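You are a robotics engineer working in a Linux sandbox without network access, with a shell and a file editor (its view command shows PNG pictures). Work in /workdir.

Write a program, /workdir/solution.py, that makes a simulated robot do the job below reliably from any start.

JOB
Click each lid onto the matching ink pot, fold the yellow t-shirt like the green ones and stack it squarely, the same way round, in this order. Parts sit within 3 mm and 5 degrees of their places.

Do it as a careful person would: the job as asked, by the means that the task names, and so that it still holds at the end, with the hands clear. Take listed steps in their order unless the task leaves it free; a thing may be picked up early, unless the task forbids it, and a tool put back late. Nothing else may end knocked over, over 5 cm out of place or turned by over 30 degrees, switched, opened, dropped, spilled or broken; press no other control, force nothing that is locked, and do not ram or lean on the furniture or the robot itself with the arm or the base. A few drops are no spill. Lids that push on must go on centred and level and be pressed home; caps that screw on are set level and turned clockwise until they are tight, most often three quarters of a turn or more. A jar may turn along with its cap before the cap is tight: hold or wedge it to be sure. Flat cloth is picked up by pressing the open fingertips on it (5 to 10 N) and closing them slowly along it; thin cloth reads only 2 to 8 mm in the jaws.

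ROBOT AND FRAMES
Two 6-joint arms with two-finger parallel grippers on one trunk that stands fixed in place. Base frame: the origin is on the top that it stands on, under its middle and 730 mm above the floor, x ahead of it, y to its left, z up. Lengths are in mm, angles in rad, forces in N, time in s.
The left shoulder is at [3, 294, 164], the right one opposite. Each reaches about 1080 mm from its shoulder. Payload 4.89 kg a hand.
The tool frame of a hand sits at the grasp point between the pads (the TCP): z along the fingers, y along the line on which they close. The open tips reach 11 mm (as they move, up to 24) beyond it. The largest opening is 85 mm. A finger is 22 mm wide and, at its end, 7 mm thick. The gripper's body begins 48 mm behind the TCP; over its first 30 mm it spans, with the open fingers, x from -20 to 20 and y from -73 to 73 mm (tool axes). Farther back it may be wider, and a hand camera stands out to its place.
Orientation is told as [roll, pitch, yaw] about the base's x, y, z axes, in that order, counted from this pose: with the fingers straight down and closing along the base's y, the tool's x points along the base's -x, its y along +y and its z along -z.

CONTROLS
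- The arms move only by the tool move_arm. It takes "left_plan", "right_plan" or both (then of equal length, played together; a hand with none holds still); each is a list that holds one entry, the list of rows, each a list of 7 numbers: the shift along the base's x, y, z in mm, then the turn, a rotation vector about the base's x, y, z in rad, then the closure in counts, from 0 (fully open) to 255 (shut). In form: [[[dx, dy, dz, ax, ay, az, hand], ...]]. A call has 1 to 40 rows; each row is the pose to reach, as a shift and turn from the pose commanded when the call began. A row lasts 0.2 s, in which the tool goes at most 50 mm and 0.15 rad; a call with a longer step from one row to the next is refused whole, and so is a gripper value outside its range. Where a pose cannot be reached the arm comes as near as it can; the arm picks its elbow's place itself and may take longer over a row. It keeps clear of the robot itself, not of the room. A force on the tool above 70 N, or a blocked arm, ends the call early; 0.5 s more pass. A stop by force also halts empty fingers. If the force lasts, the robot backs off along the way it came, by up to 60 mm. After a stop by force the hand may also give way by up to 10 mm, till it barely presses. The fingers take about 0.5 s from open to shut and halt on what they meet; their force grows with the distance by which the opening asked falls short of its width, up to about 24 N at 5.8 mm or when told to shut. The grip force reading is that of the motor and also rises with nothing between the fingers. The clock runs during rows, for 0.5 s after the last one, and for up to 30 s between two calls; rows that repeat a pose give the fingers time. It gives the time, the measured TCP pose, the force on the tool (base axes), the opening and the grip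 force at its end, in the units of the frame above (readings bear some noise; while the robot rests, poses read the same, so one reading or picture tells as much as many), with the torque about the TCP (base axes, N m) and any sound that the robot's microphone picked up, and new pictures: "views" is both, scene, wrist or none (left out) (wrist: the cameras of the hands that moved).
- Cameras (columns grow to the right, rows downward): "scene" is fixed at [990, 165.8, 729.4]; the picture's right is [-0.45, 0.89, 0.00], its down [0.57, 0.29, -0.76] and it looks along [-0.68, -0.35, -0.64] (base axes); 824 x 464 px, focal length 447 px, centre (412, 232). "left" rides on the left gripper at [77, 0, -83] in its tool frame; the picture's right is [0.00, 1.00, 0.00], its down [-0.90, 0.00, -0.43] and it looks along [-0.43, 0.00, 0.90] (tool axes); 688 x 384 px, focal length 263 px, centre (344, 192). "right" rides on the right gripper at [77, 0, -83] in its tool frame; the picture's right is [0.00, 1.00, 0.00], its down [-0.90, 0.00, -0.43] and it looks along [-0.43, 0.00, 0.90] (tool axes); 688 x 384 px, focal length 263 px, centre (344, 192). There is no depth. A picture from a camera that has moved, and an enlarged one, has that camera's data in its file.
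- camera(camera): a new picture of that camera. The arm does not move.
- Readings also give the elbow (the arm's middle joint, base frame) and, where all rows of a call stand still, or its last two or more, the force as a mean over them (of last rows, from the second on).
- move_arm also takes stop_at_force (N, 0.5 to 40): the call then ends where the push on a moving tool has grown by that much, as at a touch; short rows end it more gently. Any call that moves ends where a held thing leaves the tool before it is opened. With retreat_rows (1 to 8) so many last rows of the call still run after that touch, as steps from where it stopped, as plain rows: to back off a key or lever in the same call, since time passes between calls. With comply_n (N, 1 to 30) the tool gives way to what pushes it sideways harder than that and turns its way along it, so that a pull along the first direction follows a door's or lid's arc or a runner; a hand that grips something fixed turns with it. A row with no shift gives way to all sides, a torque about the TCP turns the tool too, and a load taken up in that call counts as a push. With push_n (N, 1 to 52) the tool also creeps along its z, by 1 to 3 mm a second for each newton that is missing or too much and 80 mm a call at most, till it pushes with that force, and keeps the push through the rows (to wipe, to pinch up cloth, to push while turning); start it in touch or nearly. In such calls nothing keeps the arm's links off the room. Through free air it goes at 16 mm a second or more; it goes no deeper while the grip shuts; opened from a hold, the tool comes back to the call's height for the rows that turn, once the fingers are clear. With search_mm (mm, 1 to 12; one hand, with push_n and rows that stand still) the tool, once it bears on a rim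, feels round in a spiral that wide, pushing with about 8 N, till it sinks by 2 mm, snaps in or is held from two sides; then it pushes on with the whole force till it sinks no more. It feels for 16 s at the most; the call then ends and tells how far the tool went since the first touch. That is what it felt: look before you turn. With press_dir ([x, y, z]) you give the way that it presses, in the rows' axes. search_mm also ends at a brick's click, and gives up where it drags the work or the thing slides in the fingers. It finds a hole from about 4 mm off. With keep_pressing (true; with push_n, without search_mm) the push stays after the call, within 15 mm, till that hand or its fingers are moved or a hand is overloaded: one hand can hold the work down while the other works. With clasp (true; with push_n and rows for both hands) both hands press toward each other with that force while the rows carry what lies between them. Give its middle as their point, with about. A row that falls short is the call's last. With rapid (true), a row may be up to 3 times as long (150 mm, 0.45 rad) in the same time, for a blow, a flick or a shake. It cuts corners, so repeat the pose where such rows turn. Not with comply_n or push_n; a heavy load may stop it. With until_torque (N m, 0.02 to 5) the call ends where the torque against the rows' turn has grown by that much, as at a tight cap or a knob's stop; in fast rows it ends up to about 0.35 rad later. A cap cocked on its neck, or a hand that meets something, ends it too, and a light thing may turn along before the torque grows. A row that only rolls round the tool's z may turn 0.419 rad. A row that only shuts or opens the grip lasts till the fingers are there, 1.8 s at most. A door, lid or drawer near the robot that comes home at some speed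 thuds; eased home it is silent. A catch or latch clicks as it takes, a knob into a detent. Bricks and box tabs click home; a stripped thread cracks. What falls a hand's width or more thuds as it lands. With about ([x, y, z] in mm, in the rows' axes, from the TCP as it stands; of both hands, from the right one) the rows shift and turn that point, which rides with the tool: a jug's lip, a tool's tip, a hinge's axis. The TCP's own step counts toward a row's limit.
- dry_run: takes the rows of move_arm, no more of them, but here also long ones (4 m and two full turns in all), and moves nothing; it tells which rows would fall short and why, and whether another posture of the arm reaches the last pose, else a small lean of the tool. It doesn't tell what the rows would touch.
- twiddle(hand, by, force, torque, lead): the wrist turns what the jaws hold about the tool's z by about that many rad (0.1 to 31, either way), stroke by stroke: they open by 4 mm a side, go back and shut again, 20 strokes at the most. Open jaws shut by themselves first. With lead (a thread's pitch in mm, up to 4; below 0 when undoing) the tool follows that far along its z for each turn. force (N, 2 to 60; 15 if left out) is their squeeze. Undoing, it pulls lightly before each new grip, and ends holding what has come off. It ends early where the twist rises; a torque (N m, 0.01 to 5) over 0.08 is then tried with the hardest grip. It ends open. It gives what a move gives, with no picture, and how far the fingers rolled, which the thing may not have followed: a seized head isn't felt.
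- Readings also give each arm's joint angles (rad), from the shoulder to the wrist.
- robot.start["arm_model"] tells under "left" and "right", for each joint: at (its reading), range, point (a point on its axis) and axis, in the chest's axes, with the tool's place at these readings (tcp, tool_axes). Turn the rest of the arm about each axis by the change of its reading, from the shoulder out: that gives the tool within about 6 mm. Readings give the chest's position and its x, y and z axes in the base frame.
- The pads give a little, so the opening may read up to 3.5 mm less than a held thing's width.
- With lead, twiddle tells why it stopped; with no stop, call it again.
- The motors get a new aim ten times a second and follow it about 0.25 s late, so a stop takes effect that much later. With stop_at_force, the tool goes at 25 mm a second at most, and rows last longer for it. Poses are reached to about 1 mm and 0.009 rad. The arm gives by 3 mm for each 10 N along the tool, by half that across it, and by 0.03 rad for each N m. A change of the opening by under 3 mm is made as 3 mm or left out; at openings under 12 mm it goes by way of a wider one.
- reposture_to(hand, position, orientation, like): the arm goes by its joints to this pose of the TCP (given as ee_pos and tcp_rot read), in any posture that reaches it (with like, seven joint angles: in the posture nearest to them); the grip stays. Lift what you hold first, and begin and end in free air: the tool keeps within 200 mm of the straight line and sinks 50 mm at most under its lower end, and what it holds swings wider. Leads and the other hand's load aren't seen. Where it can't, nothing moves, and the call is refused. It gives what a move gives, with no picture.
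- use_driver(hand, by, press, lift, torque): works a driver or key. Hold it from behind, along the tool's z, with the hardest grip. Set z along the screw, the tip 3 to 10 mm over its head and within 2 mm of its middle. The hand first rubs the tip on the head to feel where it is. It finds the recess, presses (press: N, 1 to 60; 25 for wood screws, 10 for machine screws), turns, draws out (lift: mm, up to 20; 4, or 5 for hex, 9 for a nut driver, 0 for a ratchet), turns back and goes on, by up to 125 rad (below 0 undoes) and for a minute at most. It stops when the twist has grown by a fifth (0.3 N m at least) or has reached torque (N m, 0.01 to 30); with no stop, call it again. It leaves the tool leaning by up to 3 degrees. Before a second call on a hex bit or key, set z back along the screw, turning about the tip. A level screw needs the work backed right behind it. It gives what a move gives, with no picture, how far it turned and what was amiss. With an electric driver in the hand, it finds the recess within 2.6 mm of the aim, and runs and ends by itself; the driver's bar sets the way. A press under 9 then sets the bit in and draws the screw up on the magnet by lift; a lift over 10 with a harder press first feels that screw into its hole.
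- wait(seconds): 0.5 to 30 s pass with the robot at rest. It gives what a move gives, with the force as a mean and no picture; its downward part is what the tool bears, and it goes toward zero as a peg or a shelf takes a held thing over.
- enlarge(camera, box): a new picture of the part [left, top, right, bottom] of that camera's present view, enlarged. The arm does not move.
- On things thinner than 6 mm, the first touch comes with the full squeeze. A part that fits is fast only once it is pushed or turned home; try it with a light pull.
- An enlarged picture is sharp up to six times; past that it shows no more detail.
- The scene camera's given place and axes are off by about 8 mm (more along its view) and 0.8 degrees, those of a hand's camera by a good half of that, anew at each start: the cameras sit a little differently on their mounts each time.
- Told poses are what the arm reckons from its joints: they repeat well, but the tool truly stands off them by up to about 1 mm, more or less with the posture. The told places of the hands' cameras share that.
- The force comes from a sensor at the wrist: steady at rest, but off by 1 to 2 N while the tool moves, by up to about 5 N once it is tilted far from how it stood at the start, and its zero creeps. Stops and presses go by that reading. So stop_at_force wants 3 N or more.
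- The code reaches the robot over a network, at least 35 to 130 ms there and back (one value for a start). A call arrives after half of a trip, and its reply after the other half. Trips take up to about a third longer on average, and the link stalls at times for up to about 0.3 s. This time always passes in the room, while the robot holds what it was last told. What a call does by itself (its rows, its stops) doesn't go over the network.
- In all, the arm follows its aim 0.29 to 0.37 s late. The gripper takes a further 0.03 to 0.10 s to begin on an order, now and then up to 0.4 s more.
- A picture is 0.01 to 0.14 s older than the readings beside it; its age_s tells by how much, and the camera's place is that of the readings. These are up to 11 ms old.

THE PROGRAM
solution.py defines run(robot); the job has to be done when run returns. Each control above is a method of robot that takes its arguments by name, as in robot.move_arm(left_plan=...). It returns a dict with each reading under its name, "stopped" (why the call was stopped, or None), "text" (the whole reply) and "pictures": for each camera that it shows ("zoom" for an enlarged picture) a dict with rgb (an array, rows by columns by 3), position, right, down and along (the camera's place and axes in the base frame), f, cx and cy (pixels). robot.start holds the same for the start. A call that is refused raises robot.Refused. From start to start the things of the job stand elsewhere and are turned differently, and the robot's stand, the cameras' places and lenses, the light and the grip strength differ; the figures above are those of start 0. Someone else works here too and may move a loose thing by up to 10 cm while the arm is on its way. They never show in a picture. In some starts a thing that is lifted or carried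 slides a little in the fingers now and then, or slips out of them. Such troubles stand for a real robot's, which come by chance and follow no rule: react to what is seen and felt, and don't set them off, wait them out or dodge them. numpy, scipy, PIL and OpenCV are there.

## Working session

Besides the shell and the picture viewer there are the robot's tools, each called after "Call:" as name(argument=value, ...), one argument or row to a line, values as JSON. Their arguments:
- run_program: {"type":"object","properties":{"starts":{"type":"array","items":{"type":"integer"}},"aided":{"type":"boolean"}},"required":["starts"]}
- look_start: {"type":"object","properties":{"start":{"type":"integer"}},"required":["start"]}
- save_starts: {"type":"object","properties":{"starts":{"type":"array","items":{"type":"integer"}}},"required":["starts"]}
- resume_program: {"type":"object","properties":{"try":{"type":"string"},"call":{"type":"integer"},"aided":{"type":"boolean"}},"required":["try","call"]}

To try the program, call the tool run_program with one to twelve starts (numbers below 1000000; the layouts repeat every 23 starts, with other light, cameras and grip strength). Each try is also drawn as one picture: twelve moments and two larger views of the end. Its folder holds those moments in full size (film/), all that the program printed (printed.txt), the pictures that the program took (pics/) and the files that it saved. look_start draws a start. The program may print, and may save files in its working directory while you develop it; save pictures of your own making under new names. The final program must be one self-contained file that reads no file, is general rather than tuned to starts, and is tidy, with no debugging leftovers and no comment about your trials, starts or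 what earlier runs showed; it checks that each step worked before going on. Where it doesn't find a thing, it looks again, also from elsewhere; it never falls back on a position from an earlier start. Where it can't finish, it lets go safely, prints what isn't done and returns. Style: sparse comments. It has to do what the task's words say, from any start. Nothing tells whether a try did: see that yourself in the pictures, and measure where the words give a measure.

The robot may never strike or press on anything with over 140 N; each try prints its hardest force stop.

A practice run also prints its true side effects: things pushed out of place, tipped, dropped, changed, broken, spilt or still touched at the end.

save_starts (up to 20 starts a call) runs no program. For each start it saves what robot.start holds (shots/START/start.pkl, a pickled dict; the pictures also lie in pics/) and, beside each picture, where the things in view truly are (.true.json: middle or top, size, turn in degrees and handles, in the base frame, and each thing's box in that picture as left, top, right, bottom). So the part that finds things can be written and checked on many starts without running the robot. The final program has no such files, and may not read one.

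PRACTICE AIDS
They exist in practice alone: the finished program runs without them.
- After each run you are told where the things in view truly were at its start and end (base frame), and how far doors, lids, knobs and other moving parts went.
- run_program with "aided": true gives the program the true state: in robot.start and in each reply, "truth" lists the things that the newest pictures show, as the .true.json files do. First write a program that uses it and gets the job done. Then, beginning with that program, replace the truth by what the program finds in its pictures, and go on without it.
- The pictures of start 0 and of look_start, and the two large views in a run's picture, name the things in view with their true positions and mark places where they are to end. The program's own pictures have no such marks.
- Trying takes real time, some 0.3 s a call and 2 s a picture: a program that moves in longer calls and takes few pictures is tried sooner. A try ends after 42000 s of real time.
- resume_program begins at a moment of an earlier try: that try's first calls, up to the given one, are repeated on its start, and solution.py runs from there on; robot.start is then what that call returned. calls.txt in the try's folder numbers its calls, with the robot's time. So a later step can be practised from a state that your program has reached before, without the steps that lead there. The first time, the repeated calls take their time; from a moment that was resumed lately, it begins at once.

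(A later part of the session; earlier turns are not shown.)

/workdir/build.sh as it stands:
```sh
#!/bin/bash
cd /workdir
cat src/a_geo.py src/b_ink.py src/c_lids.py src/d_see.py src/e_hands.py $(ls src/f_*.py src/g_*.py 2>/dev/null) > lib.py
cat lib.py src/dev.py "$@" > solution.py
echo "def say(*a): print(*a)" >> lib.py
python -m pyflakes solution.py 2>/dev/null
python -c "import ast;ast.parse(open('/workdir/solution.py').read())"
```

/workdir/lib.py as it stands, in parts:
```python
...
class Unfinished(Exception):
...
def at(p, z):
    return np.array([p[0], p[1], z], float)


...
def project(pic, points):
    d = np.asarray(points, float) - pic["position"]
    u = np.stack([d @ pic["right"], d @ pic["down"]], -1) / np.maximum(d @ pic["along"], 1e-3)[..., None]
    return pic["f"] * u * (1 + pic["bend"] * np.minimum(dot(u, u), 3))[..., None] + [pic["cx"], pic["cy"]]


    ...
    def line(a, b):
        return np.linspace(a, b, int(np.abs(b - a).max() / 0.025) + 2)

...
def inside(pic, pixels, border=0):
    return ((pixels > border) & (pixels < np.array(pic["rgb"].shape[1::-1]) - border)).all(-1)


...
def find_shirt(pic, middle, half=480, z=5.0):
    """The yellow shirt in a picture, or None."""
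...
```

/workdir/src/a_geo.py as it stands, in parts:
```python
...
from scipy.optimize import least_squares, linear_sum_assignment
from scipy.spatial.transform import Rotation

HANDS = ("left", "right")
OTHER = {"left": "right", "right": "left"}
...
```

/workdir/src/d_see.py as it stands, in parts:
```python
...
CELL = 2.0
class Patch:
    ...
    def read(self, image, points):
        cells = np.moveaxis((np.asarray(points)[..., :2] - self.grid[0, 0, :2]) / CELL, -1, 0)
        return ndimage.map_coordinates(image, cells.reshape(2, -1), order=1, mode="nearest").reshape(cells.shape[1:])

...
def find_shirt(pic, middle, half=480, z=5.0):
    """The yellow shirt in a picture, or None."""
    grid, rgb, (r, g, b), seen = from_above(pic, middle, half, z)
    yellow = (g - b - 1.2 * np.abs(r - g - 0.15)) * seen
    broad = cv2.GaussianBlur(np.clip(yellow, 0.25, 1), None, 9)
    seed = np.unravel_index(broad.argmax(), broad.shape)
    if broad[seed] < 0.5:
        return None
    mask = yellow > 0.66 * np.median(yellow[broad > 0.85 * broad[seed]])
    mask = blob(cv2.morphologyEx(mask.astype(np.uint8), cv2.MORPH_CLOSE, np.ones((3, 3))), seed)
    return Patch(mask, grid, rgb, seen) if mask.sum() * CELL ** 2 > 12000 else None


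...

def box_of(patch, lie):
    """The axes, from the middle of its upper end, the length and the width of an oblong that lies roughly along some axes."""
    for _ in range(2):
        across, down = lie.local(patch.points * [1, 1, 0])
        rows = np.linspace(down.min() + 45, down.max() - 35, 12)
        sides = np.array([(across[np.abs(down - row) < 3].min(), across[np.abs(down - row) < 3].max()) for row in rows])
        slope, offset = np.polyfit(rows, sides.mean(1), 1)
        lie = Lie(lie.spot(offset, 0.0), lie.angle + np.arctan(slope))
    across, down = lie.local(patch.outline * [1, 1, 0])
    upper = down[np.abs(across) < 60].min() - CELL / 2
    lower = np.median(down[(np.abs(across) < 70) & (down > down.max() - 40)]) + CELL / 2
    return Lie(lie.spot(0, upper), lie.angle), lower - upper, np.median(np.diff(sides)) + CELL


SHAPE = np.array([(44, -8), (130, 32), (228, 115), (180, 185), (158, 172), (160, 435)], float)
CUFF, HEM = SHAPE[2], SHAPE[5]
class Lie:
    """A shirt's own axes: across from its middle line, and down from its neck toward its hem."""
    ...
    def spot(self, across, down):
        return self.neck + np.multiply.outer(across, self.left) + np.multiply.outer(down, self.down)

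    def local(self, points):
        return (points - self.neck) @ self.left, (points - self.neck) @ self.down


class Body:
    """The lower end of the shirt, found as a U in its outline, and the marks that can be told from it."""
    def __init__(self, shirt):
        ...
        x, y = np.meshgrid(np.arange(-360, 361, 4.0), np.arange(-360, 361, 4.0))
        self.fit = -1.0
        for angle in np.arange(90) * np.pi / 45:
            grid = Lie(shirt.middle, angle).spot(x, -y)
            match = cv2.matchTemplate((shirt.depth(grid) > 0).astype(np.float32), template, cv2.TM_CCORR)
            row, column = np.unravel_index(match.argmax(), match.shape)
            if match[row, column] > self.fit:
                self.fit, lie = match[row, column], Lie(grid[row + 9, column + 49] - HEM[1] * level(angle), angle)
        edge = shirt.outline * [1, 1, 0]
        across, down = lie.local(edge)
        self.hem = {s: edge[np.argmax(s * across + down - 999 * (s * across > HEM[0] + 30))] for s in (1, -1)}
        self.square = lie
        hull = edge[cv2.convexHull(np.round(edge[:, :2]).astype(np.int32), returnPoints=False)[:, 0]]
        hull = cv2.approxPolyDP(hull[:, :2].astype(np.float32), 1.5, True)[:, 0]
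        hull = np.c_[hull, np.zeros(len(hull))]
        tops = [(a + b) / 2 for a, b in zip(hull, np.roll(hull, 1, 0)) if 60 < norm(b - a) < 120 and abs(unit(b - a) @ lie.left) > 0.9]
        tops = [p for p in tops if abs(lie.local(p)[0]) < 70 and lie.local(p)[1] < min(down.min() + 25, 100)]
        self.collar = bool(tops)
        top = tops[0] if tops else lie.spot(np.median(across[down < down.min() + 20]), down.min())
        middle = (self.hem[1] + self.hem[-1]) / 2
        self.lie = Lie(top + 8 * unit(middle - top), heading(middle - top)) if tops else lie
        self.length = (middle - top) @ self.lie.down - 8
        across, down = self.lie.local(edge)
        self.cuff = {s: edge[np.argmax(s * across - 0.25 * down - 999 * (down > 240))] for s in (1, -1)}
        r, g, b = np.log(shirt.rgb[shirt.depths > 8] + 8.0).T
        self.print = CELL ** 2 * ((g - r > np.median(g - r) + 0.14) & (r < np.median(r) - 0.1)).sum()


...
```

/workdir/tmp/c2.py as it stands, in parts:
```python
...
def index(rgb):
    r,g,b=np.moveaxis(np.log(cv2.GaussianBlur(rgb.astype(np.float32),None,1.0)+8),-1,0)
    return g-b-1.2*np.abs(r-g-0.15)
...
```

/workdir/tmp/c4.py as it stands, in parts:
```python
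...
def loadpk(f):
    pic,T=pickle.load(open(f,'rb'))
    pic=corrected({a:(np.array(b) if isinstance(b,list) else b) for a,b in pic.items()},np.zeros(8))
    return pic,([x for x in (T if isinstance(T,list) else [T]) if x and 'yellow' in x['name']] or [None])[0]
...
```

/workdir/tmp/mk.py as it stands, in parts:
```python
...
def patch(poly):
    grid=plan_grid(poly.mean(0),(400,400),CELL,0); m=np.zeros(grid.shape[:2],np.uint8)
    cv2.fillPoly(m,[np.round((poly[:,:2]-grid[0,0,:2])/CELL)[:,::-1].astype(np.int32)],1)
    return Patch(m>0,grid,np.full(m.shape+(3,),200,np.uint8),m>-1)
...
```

View /workdir/tmp/a.png

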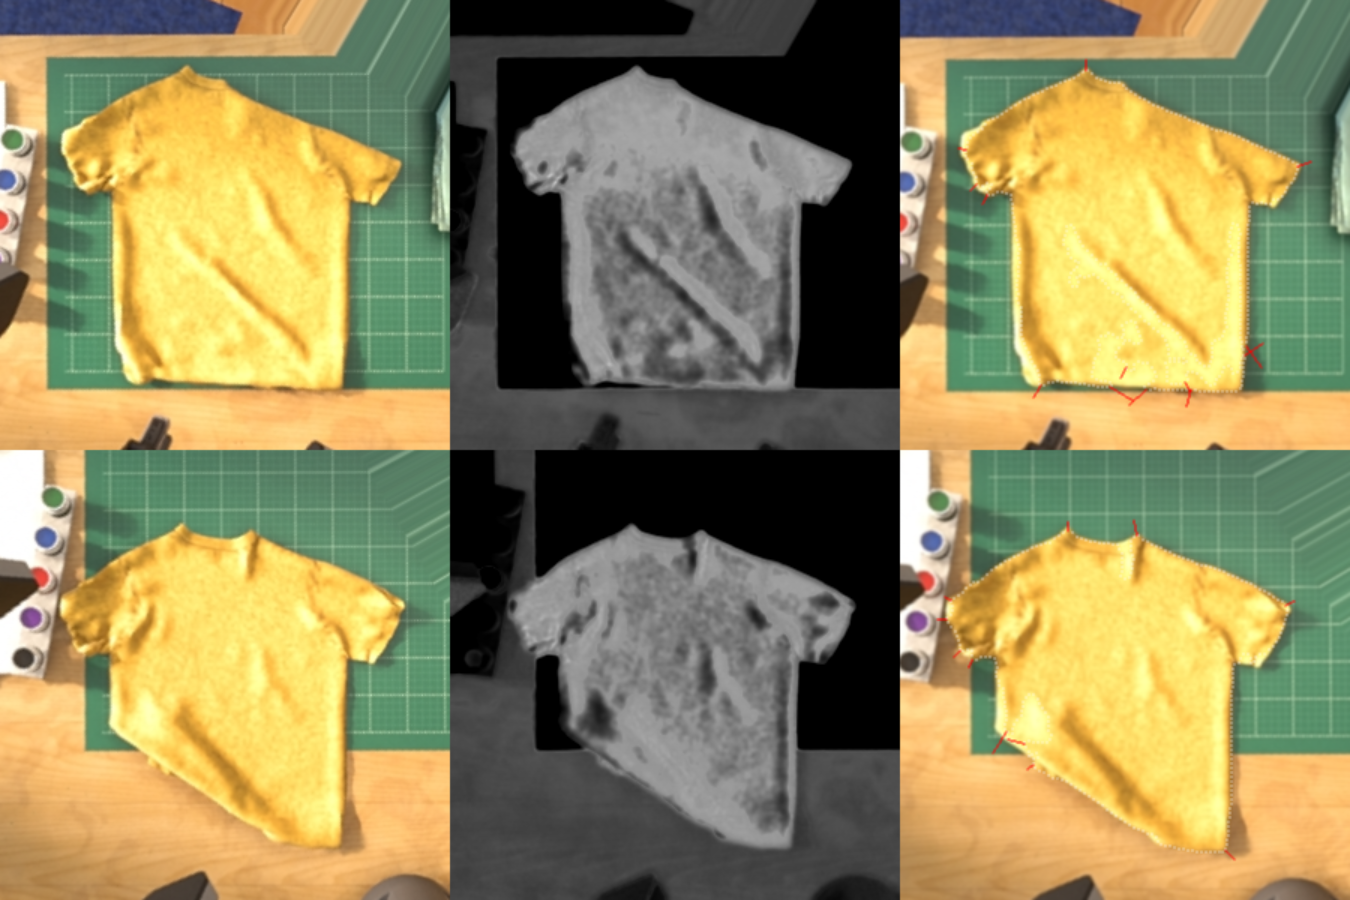

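```bash
cd /workdir/tmp; cat > clip.py <<'E'
from c4 import *
import glob
fs=sorted(glob.glob('../runs/02[0-9]_*/v_*.pkl')+glob.glob('../runs/03*/v_*.pkl'))
H=np.zeros((256,256,3)); n=0; worst=[]
for f in fs:
    pic,t=loadpk(f)
    if not t or t['centre'][2]<0: continue
    if (pic['rgb'][...,0]>=250).mean()<0.01: continue
    P=find_shirt(pic,t['centre'],320)
    if P is None: continue
    seen=inside(pic,project(pic,P.grid),1); c=(P.rgb[...,0]>=249)&seen
    a=c&(P.depths>6); b=c&(P.depths<-30)&(P.depths>-110)
    for m,k in ((a,1),(b,2)):
        np.add.at(H[...,k],(255-P.rgb[m][:,1],P.rgb[m][:,2]),1)
    n+=1; worst.append((a.sum(),b.sum(),f[8:]))
print(n,len(fs)); print(sorted(worst)[-6:]); print(sorted(worst,key=lambda w:w[1])[-6:])
im=np.clip(np.log1p(H)*45,0,255).astype(np.uint8)[:110,:230]; im=cv2.resize(im,None,fx=5,fy=5,interpolation=0)
for b in range(0,230,50): cv2.line(im,(b*5,0),(b*5,549),(90,90,90)); cv2.putText(im,'B%d'%b,(b*5+2,545),0,.4,(255,255,255))
for g in (250,225,200,175): cv2.line(im,(0,(255-g)*5),(1149,(255-g)*5),(90,90,90)); cv2.putText(im,'G%d'%g,(2,(255-g)*5),0,.4,(255,255,255))
cv2.imwrite('a.png',im)
E
python clip.py
```

```text
123 307
[(np.int64(20000), np.int64(4013), '031_start48/v_04T.pkl'), (np.int64(20392), np.int64(2707), '023_start0/v_04spread.pkl'), (np.int64(20945), np.int64(3317), '031_start82/v_04T.pkl'), (np.int64(22138), np.int64(8122), '031_start59/v_07fwd.pkl'), (np.int64(26081), np.int64(7483), '023_start0/v_07sleeves.pkl'), (np.int64(27635), np.int64(4370), '023_start0/v_06spread.pkl')]
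[(np.int64(22138), np.int64(8122), '031_start59/v_07fwd.pkl'), (np.int64(18988), np.int64(8309), '031_start59/v_06back.pkl'), (np.int64(4934), np.int64(8416), '031_start82/v_02drag.pkl'), (np.int64(2145), np.int64(8724), '029_start9/v_01spread.pkl'), (np.int64(3684), np.int64(9692), '023_start0/v_14end.pkl'), (np.int64(6570), np.int64(11634), '023_start0/v_16end.pkl')]
```

View /workdir/tmp/a.png

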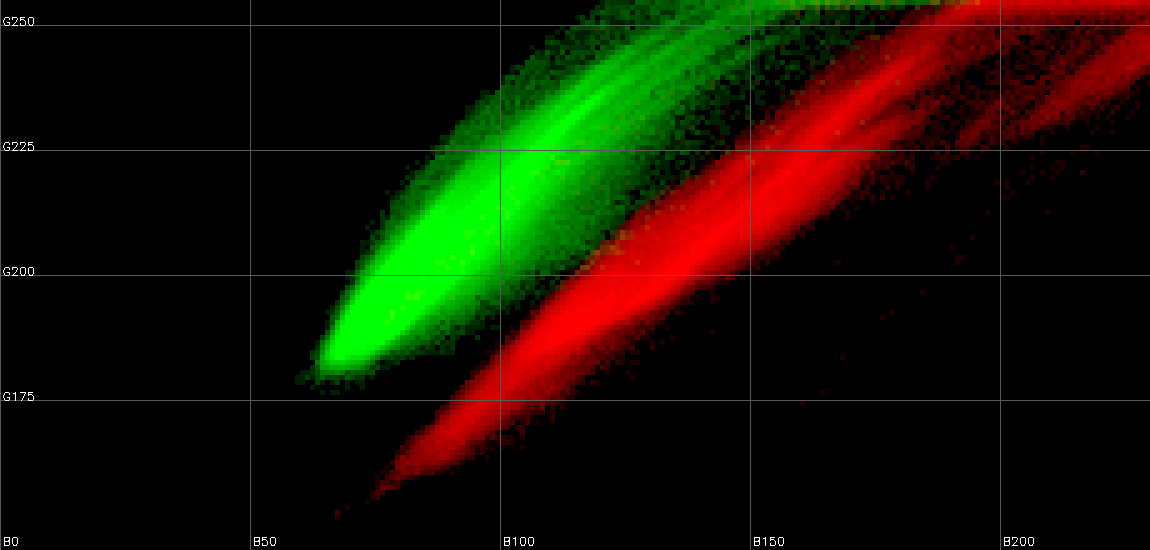

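```bash
cd /workdir; cp -r src old/src_031; python - <<'E'
import re
s=open('src/d_see.py').read()
s=s.replace('''    yellow = (g - b - 1.2 * np.abs(r - g - 0.15)) * seen
''','''    glare = np.minimum(0.56 + (rgb @ [0, 1, -0.78] - 116) / 70, 0.9)
    yellow = np.where(rgb[..., 0] > 246, glare, g - b - 1.2 * np.abs(r - g - 0.15)) * seen
''')
old=s[s.index("        edge = shirt.outline * [1, 1, 0]\n        across, down = lie.local(edge)\n        self.hem"):s.index("        r, g, b = np.log(shirt.rgb[shirt.depths > 8]")]
new='''        edge, cells = shirt.outline * [1, 1, 0], shirt.points * [1, 1, 0]
        self.hidden = np.inf
        if self.fit > 0.8:
            lie = centred(cells, lie, np.linspace(235, 385, 10))[0]
            across, down = lie.local(cells)
            ends = np.array([extent(down, across, u) for u in (-125, -85, -44, 44, 85, 125)])
            lie = Lie(lie.spot(0, np.median(ends[:, 1]) - HEM[1]), lie.angle)
            missing = ends[:, 0] - np.median(ends[:, 1]) + HEM[1] - np.interp([125, 85, 44, 44, 85, 125], *SHAPE[:2].T)
            self.hidden = missing.max() - np.clip(missing.min(), 0, 22)
            self.top = missing.max() - 8
        across, down = lie.local(edge)
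        self.hem = {s: edge[np.argmax(s * across + down - 999 * (s * across > HEM[0] + 30))] for s in (1, -1)}
        self.cuff = {s: edge[np.argmax(s * across - 0.25 * down - 999 * (down > 260))] for s in (1, -1)}
        self.lie, self.shirt, self.span = lie, shirt, (self.cuff[1] - self.cuff[-1]) @ lie.left
'''
s=s.replace(old,new)
old=s[s.index("def box_of(patch, lie):"):s.index("    across, down = lie.local(patch.outline * [1, 1, 0])\n    upper")]
new='''def extent(values, where, at_about):
    """The least and the greatest of the values that lie nearest to some line."""
    off = np.abs(where - at_about)
    near = values[off < off.min() + 3]
    return near.min(), near.max()


def centred(cells, lie, rows):
    """Axes turned and shifted onto the middle line of some rows of cells, and the width of these."""
    across, down = lie.local(cells)
    sides = np.array([extent(across, down, row) for row in rows])
    slope, offset, *_ = theilslopes(sides.mean(1), rows, method="joint")
    return Lie(lie.spot(offset, 0.0), lie.angle + np.arctan(slope)), np.median(np.diff(sides)) + CELL


def box_of(patch, lie):
    """The axes, from the middle of its upper end, the length and the width of an oblong that lies roughly along some axes."""
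    cells = patch.points * [1, 1, 0]
    for _ in range(2):
        down = lie.local(cells)[1]
        lie, width = centred(cells, lie, np.linspace(down.min() + 45, down.max() - 35, 12))
'''
s=s.replace(old,new).replace("lower - upper, np.median(np.diff(sides)) + CELL","lower - upper, width")
open('src/d_see.py','w').write(s)
s=open('src/a_geo.py').read()
s=s.replace("from scipy.spatial.transform import Rotation\n","from scipy.spatial.transform import Rotation\nfrom scipy.stats import theilslopes\n")
open('src/a_geo.py','w').write(s)
E
./build.sh src/xdev.py; cd tmp; cat > bt.py <<'E'
from c4 import *
import glob
for f in sorted(glob.glob('../runs/031_*/v_*[Tkd].pkl')+glob.glob('../runs/030_*/v_*T.pkl')+glob.glob('../runs/023_start[12]*/v_0[4-7]*.pkl')):
    pic,t=loadpk(f)
    if not t or t['centre'][2]<0: continue
    b=Body(find_shirt(pic,t['centre']))
    if b.fit>0.8: print(f[8:-4].replace('_start','/').replace('v_',''),'%.2f hid %.0f top %.0f span %.0f pr %.0f ang %.0f'%(b.fit,b.hidden,b.top,b.span,b.print,np.degrees(b.lie.angle)),np.round(b.lie.local(at(t['neck'],0))),end=' | ')
E
python bt.py
```

```text
023/12/04spread 0.98 hid 130 top 144 span 482 pr 0 ang 183 [  6. 259.] | 023/12/05spread 0.98 hid 131 top 145 span 478 pr 0 ang 183 [  4. 258.] | 023/12/07spread 0.98 hid 16 top 11 span 412 pr 0 ang 18 [4. 3.] | 023/17/04spread 0.96 hid 142 top 156 span 480 pr 0 ang 180 [  7. 259.] | 023/17/05spread 0.97 hid 144 top 158 span 480 pr 0 ang 180 [  7. 259.] | 023/17/07spread 1.00 hid 12 top 11 span 455 pr 0 ang 15 [-1.  7.] | 023/2/04spread 0.96 hid 131 top 145 span 462 pr 0 ang 179 [  9. 262.] | 023/2/06spread 0.98 hid 26 top 23 span 396 pr 0 ang 16 [7. 3.] | 023/2/07sleeves 0.98 hid 29 top 23 span 428 pr 0 ang 16 [3. 6.] | 023/20/04spread 0.97 hid 130 top 144 span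 455 pr 0 ang 178 [ 14. 260.] | 023/20/05spread 0.97 hid 129 top 143 span 458 pr 0 ang 178 [ 15. 258.] | 023/20/07spread 0.94 hid 43 top 46 span 409 pr 0 ang 14 [-4. 16.] | 030/13/04T 0.98 hid 95 top 109 span 446 pr 0 ang 186 [-44. 159.] | 030/2/04T 0.98 hid 126 top 140 span 457 pr 0 ang 187 [-51. 147.] | 030/25/04T 0.99 hid 117 top 131 span 452 pr 12 ang 184 [-32. 209.] | 030/36/04T 0.99 hid 106 top 120 span 465 pr 0 ang 183 [-36. 196.] | 030/48/04T 0.92 hid 134 top 148 span 442 pr 0 ang 180 [-32. 220.] | 030/59/04T 0.98 hid 103 top 117 span 438 pr 0 ang 187 [-57. 146.] | 030/71/04T 0.98 hid 91 top 105 span 459 pr 0 ang 182 [-40. 139.] | 030/82/04T 0.98 hid 120 top 134 span 447 pr 0 ang 183 [-47. 225.] | 031/13/04T 0.98 hid 120 top 134 span 460 pr 0 ang 181 [-44. 213.] | 031/13/05T 0.97 hid 121 top 135 span 462 pr 0 ang 181 [-46. 216.] | 031/13/06back 0.88 hid 84 top 98 span 444 pr 0 ang 183 [-42. 109.] | 031/13/07fwd 0.88 hid 70 top 84 span 434 pr 0 ang 187 [-18.  97.] | 031/2/04T 0.98 hid 123 top 137 span 449 pr 0 ang 185 [-53. 140.] | 031/2/05T 0.98 hid 123 top 137 span 444 pr 0 ang 185 [-53. 140.] | 031/25/04T 0.96 hid 120 top 134 span 463 pr 16 ang 183 [-31. 218.] | 031/25/05T 0.96 hid 121 top 135 span 464 pr 12 ang 183 [-33. 217.] | 031/36/04T 0.97 hid 95 top 109 span 454 pr 0 ang 177 [-34. 184.] | 031/36/05T 0.97 hid 97 top 111 span 457 pr 0 ang 178 [-31. 184.] | 031/48/04T 0.88 hid 129 top 143 span 425 pr 0 ang 183 [-29. 213.] | 031/48/05T 0.92 hid 128 top 142 span 441 pr 0 ang 182 [-32. 211.] | 031/59/04T 0.95 hid 125 top 139 span 450 pr 0 ang 181 [-53. 135.] | 031/59/05T 0.94 hid 128 top 142 span 450 pr 0 ang 182 [-53. 139.] | 031/59/06back 0.92 hid 59 top 67 span 439 pr 0 ang 182 [-8. 34.] | 031/71/04T 0.98 hid 99 top 113 span 469 pr 0 ang 181 [-24. 108.] | 031/82/04T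 0.97 hid 79 top 93 span 473 pr 0 ang 183 [-29. 147.] | 
```

```bash
cd /workdir; ls; ls src tmp; wc -l src/*.py; cat build.sh
```

```text
build.sh
lib.py
lsum.py
mont.py
old
pics
runs
shots
solution.py
src
start0
tmp
src:
a_geo.py
b_ink.py
body.py
c_lids.py
core.py
d_see.py
dev.py
e1.py
e2.py
e3.py
e4.py
e5.py
e6.py
e7.py
e_hands.py
f_shirt.py
g_job.py
kin.py
l1.py
l2.py
l3.py
l4.py
l5.py
vis.py
x1.py
x2.py
x3.py
x4.py
x5.py
x6.py
x7.py
x8.py
xdev.py

tmp:
a.png
a26.png
b.png
bd.py
bt.py
c1.py
c2.py
c3.py
c4.py
cal.pkl
cal12.pkl
cal13.pkl
cal15.pkl
cal17.pkl
clip.py
d1.py
fa.py
fe.py
fit.py
fit2.py
fm.py
fp.py
gp.py
grid.py
km.py
lay.py
layouts.pkl
lg.sh
m.png
m0.png
m1.png
m1.txt
m2.png
m2.txt
m3.png
mk.py
mock.py
o.py
o1.txt
o2.txt
pl.py
pole.py
pv.py
res.sh
seq.py
t1.py
t10.py
t11.py
t12.py
t2.py
t3.py
t4.py
t5.py
t6.py
t7.py
t8.py
t9.py
top.py
   469 src/a_geo.py
   194 src/b_ink.py
    30 src/body.py
   362 src/c_lids.py
   105 src/core.py
   228 src/d_see.py
    55 src/dev.py
    17 src/e1.py
    14 src/e2.py
    20 src/e3.py
    23 src/e4.py
    13 src/e5.py
    68 src/e6.py
    21 src/e7.py
   191 src/e_hands.py
   136 src/f_shirt.py
   396 src/g_job.py
    53 src/kin.py
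    33 src/l1.py
    35 src/l2.py
    25 src/l3.py
     3 src/l4.py
    52 src/l5.py
    17 src/vis.py
    54 src/x1.py
    68 src/x2.py
    96 src/x3.py
    36 src/x4.py
    44 src/x5.py
    16 src/x6.py
    46 src/x7.py
    73 src/x8.py
    31 src/xdev.py
  3024 total
#!/bin/bash
cd /workdir
cat src/a_geo.py src/b_ink.py src/c_lids.py src/d_see.py src/e_hands.py $(ls src/f_*.py src/g_*.py 2>/dev/null) > lib.py
cat lib.py src/dev.py "$@" > solution.py
echo "def say(*a): print(*a)" >> lib.py
python -m pyflakes solution.py 2>/dev/null
python -c "import ast;ast.parse(open('/workdir/solution.py').read())"
```

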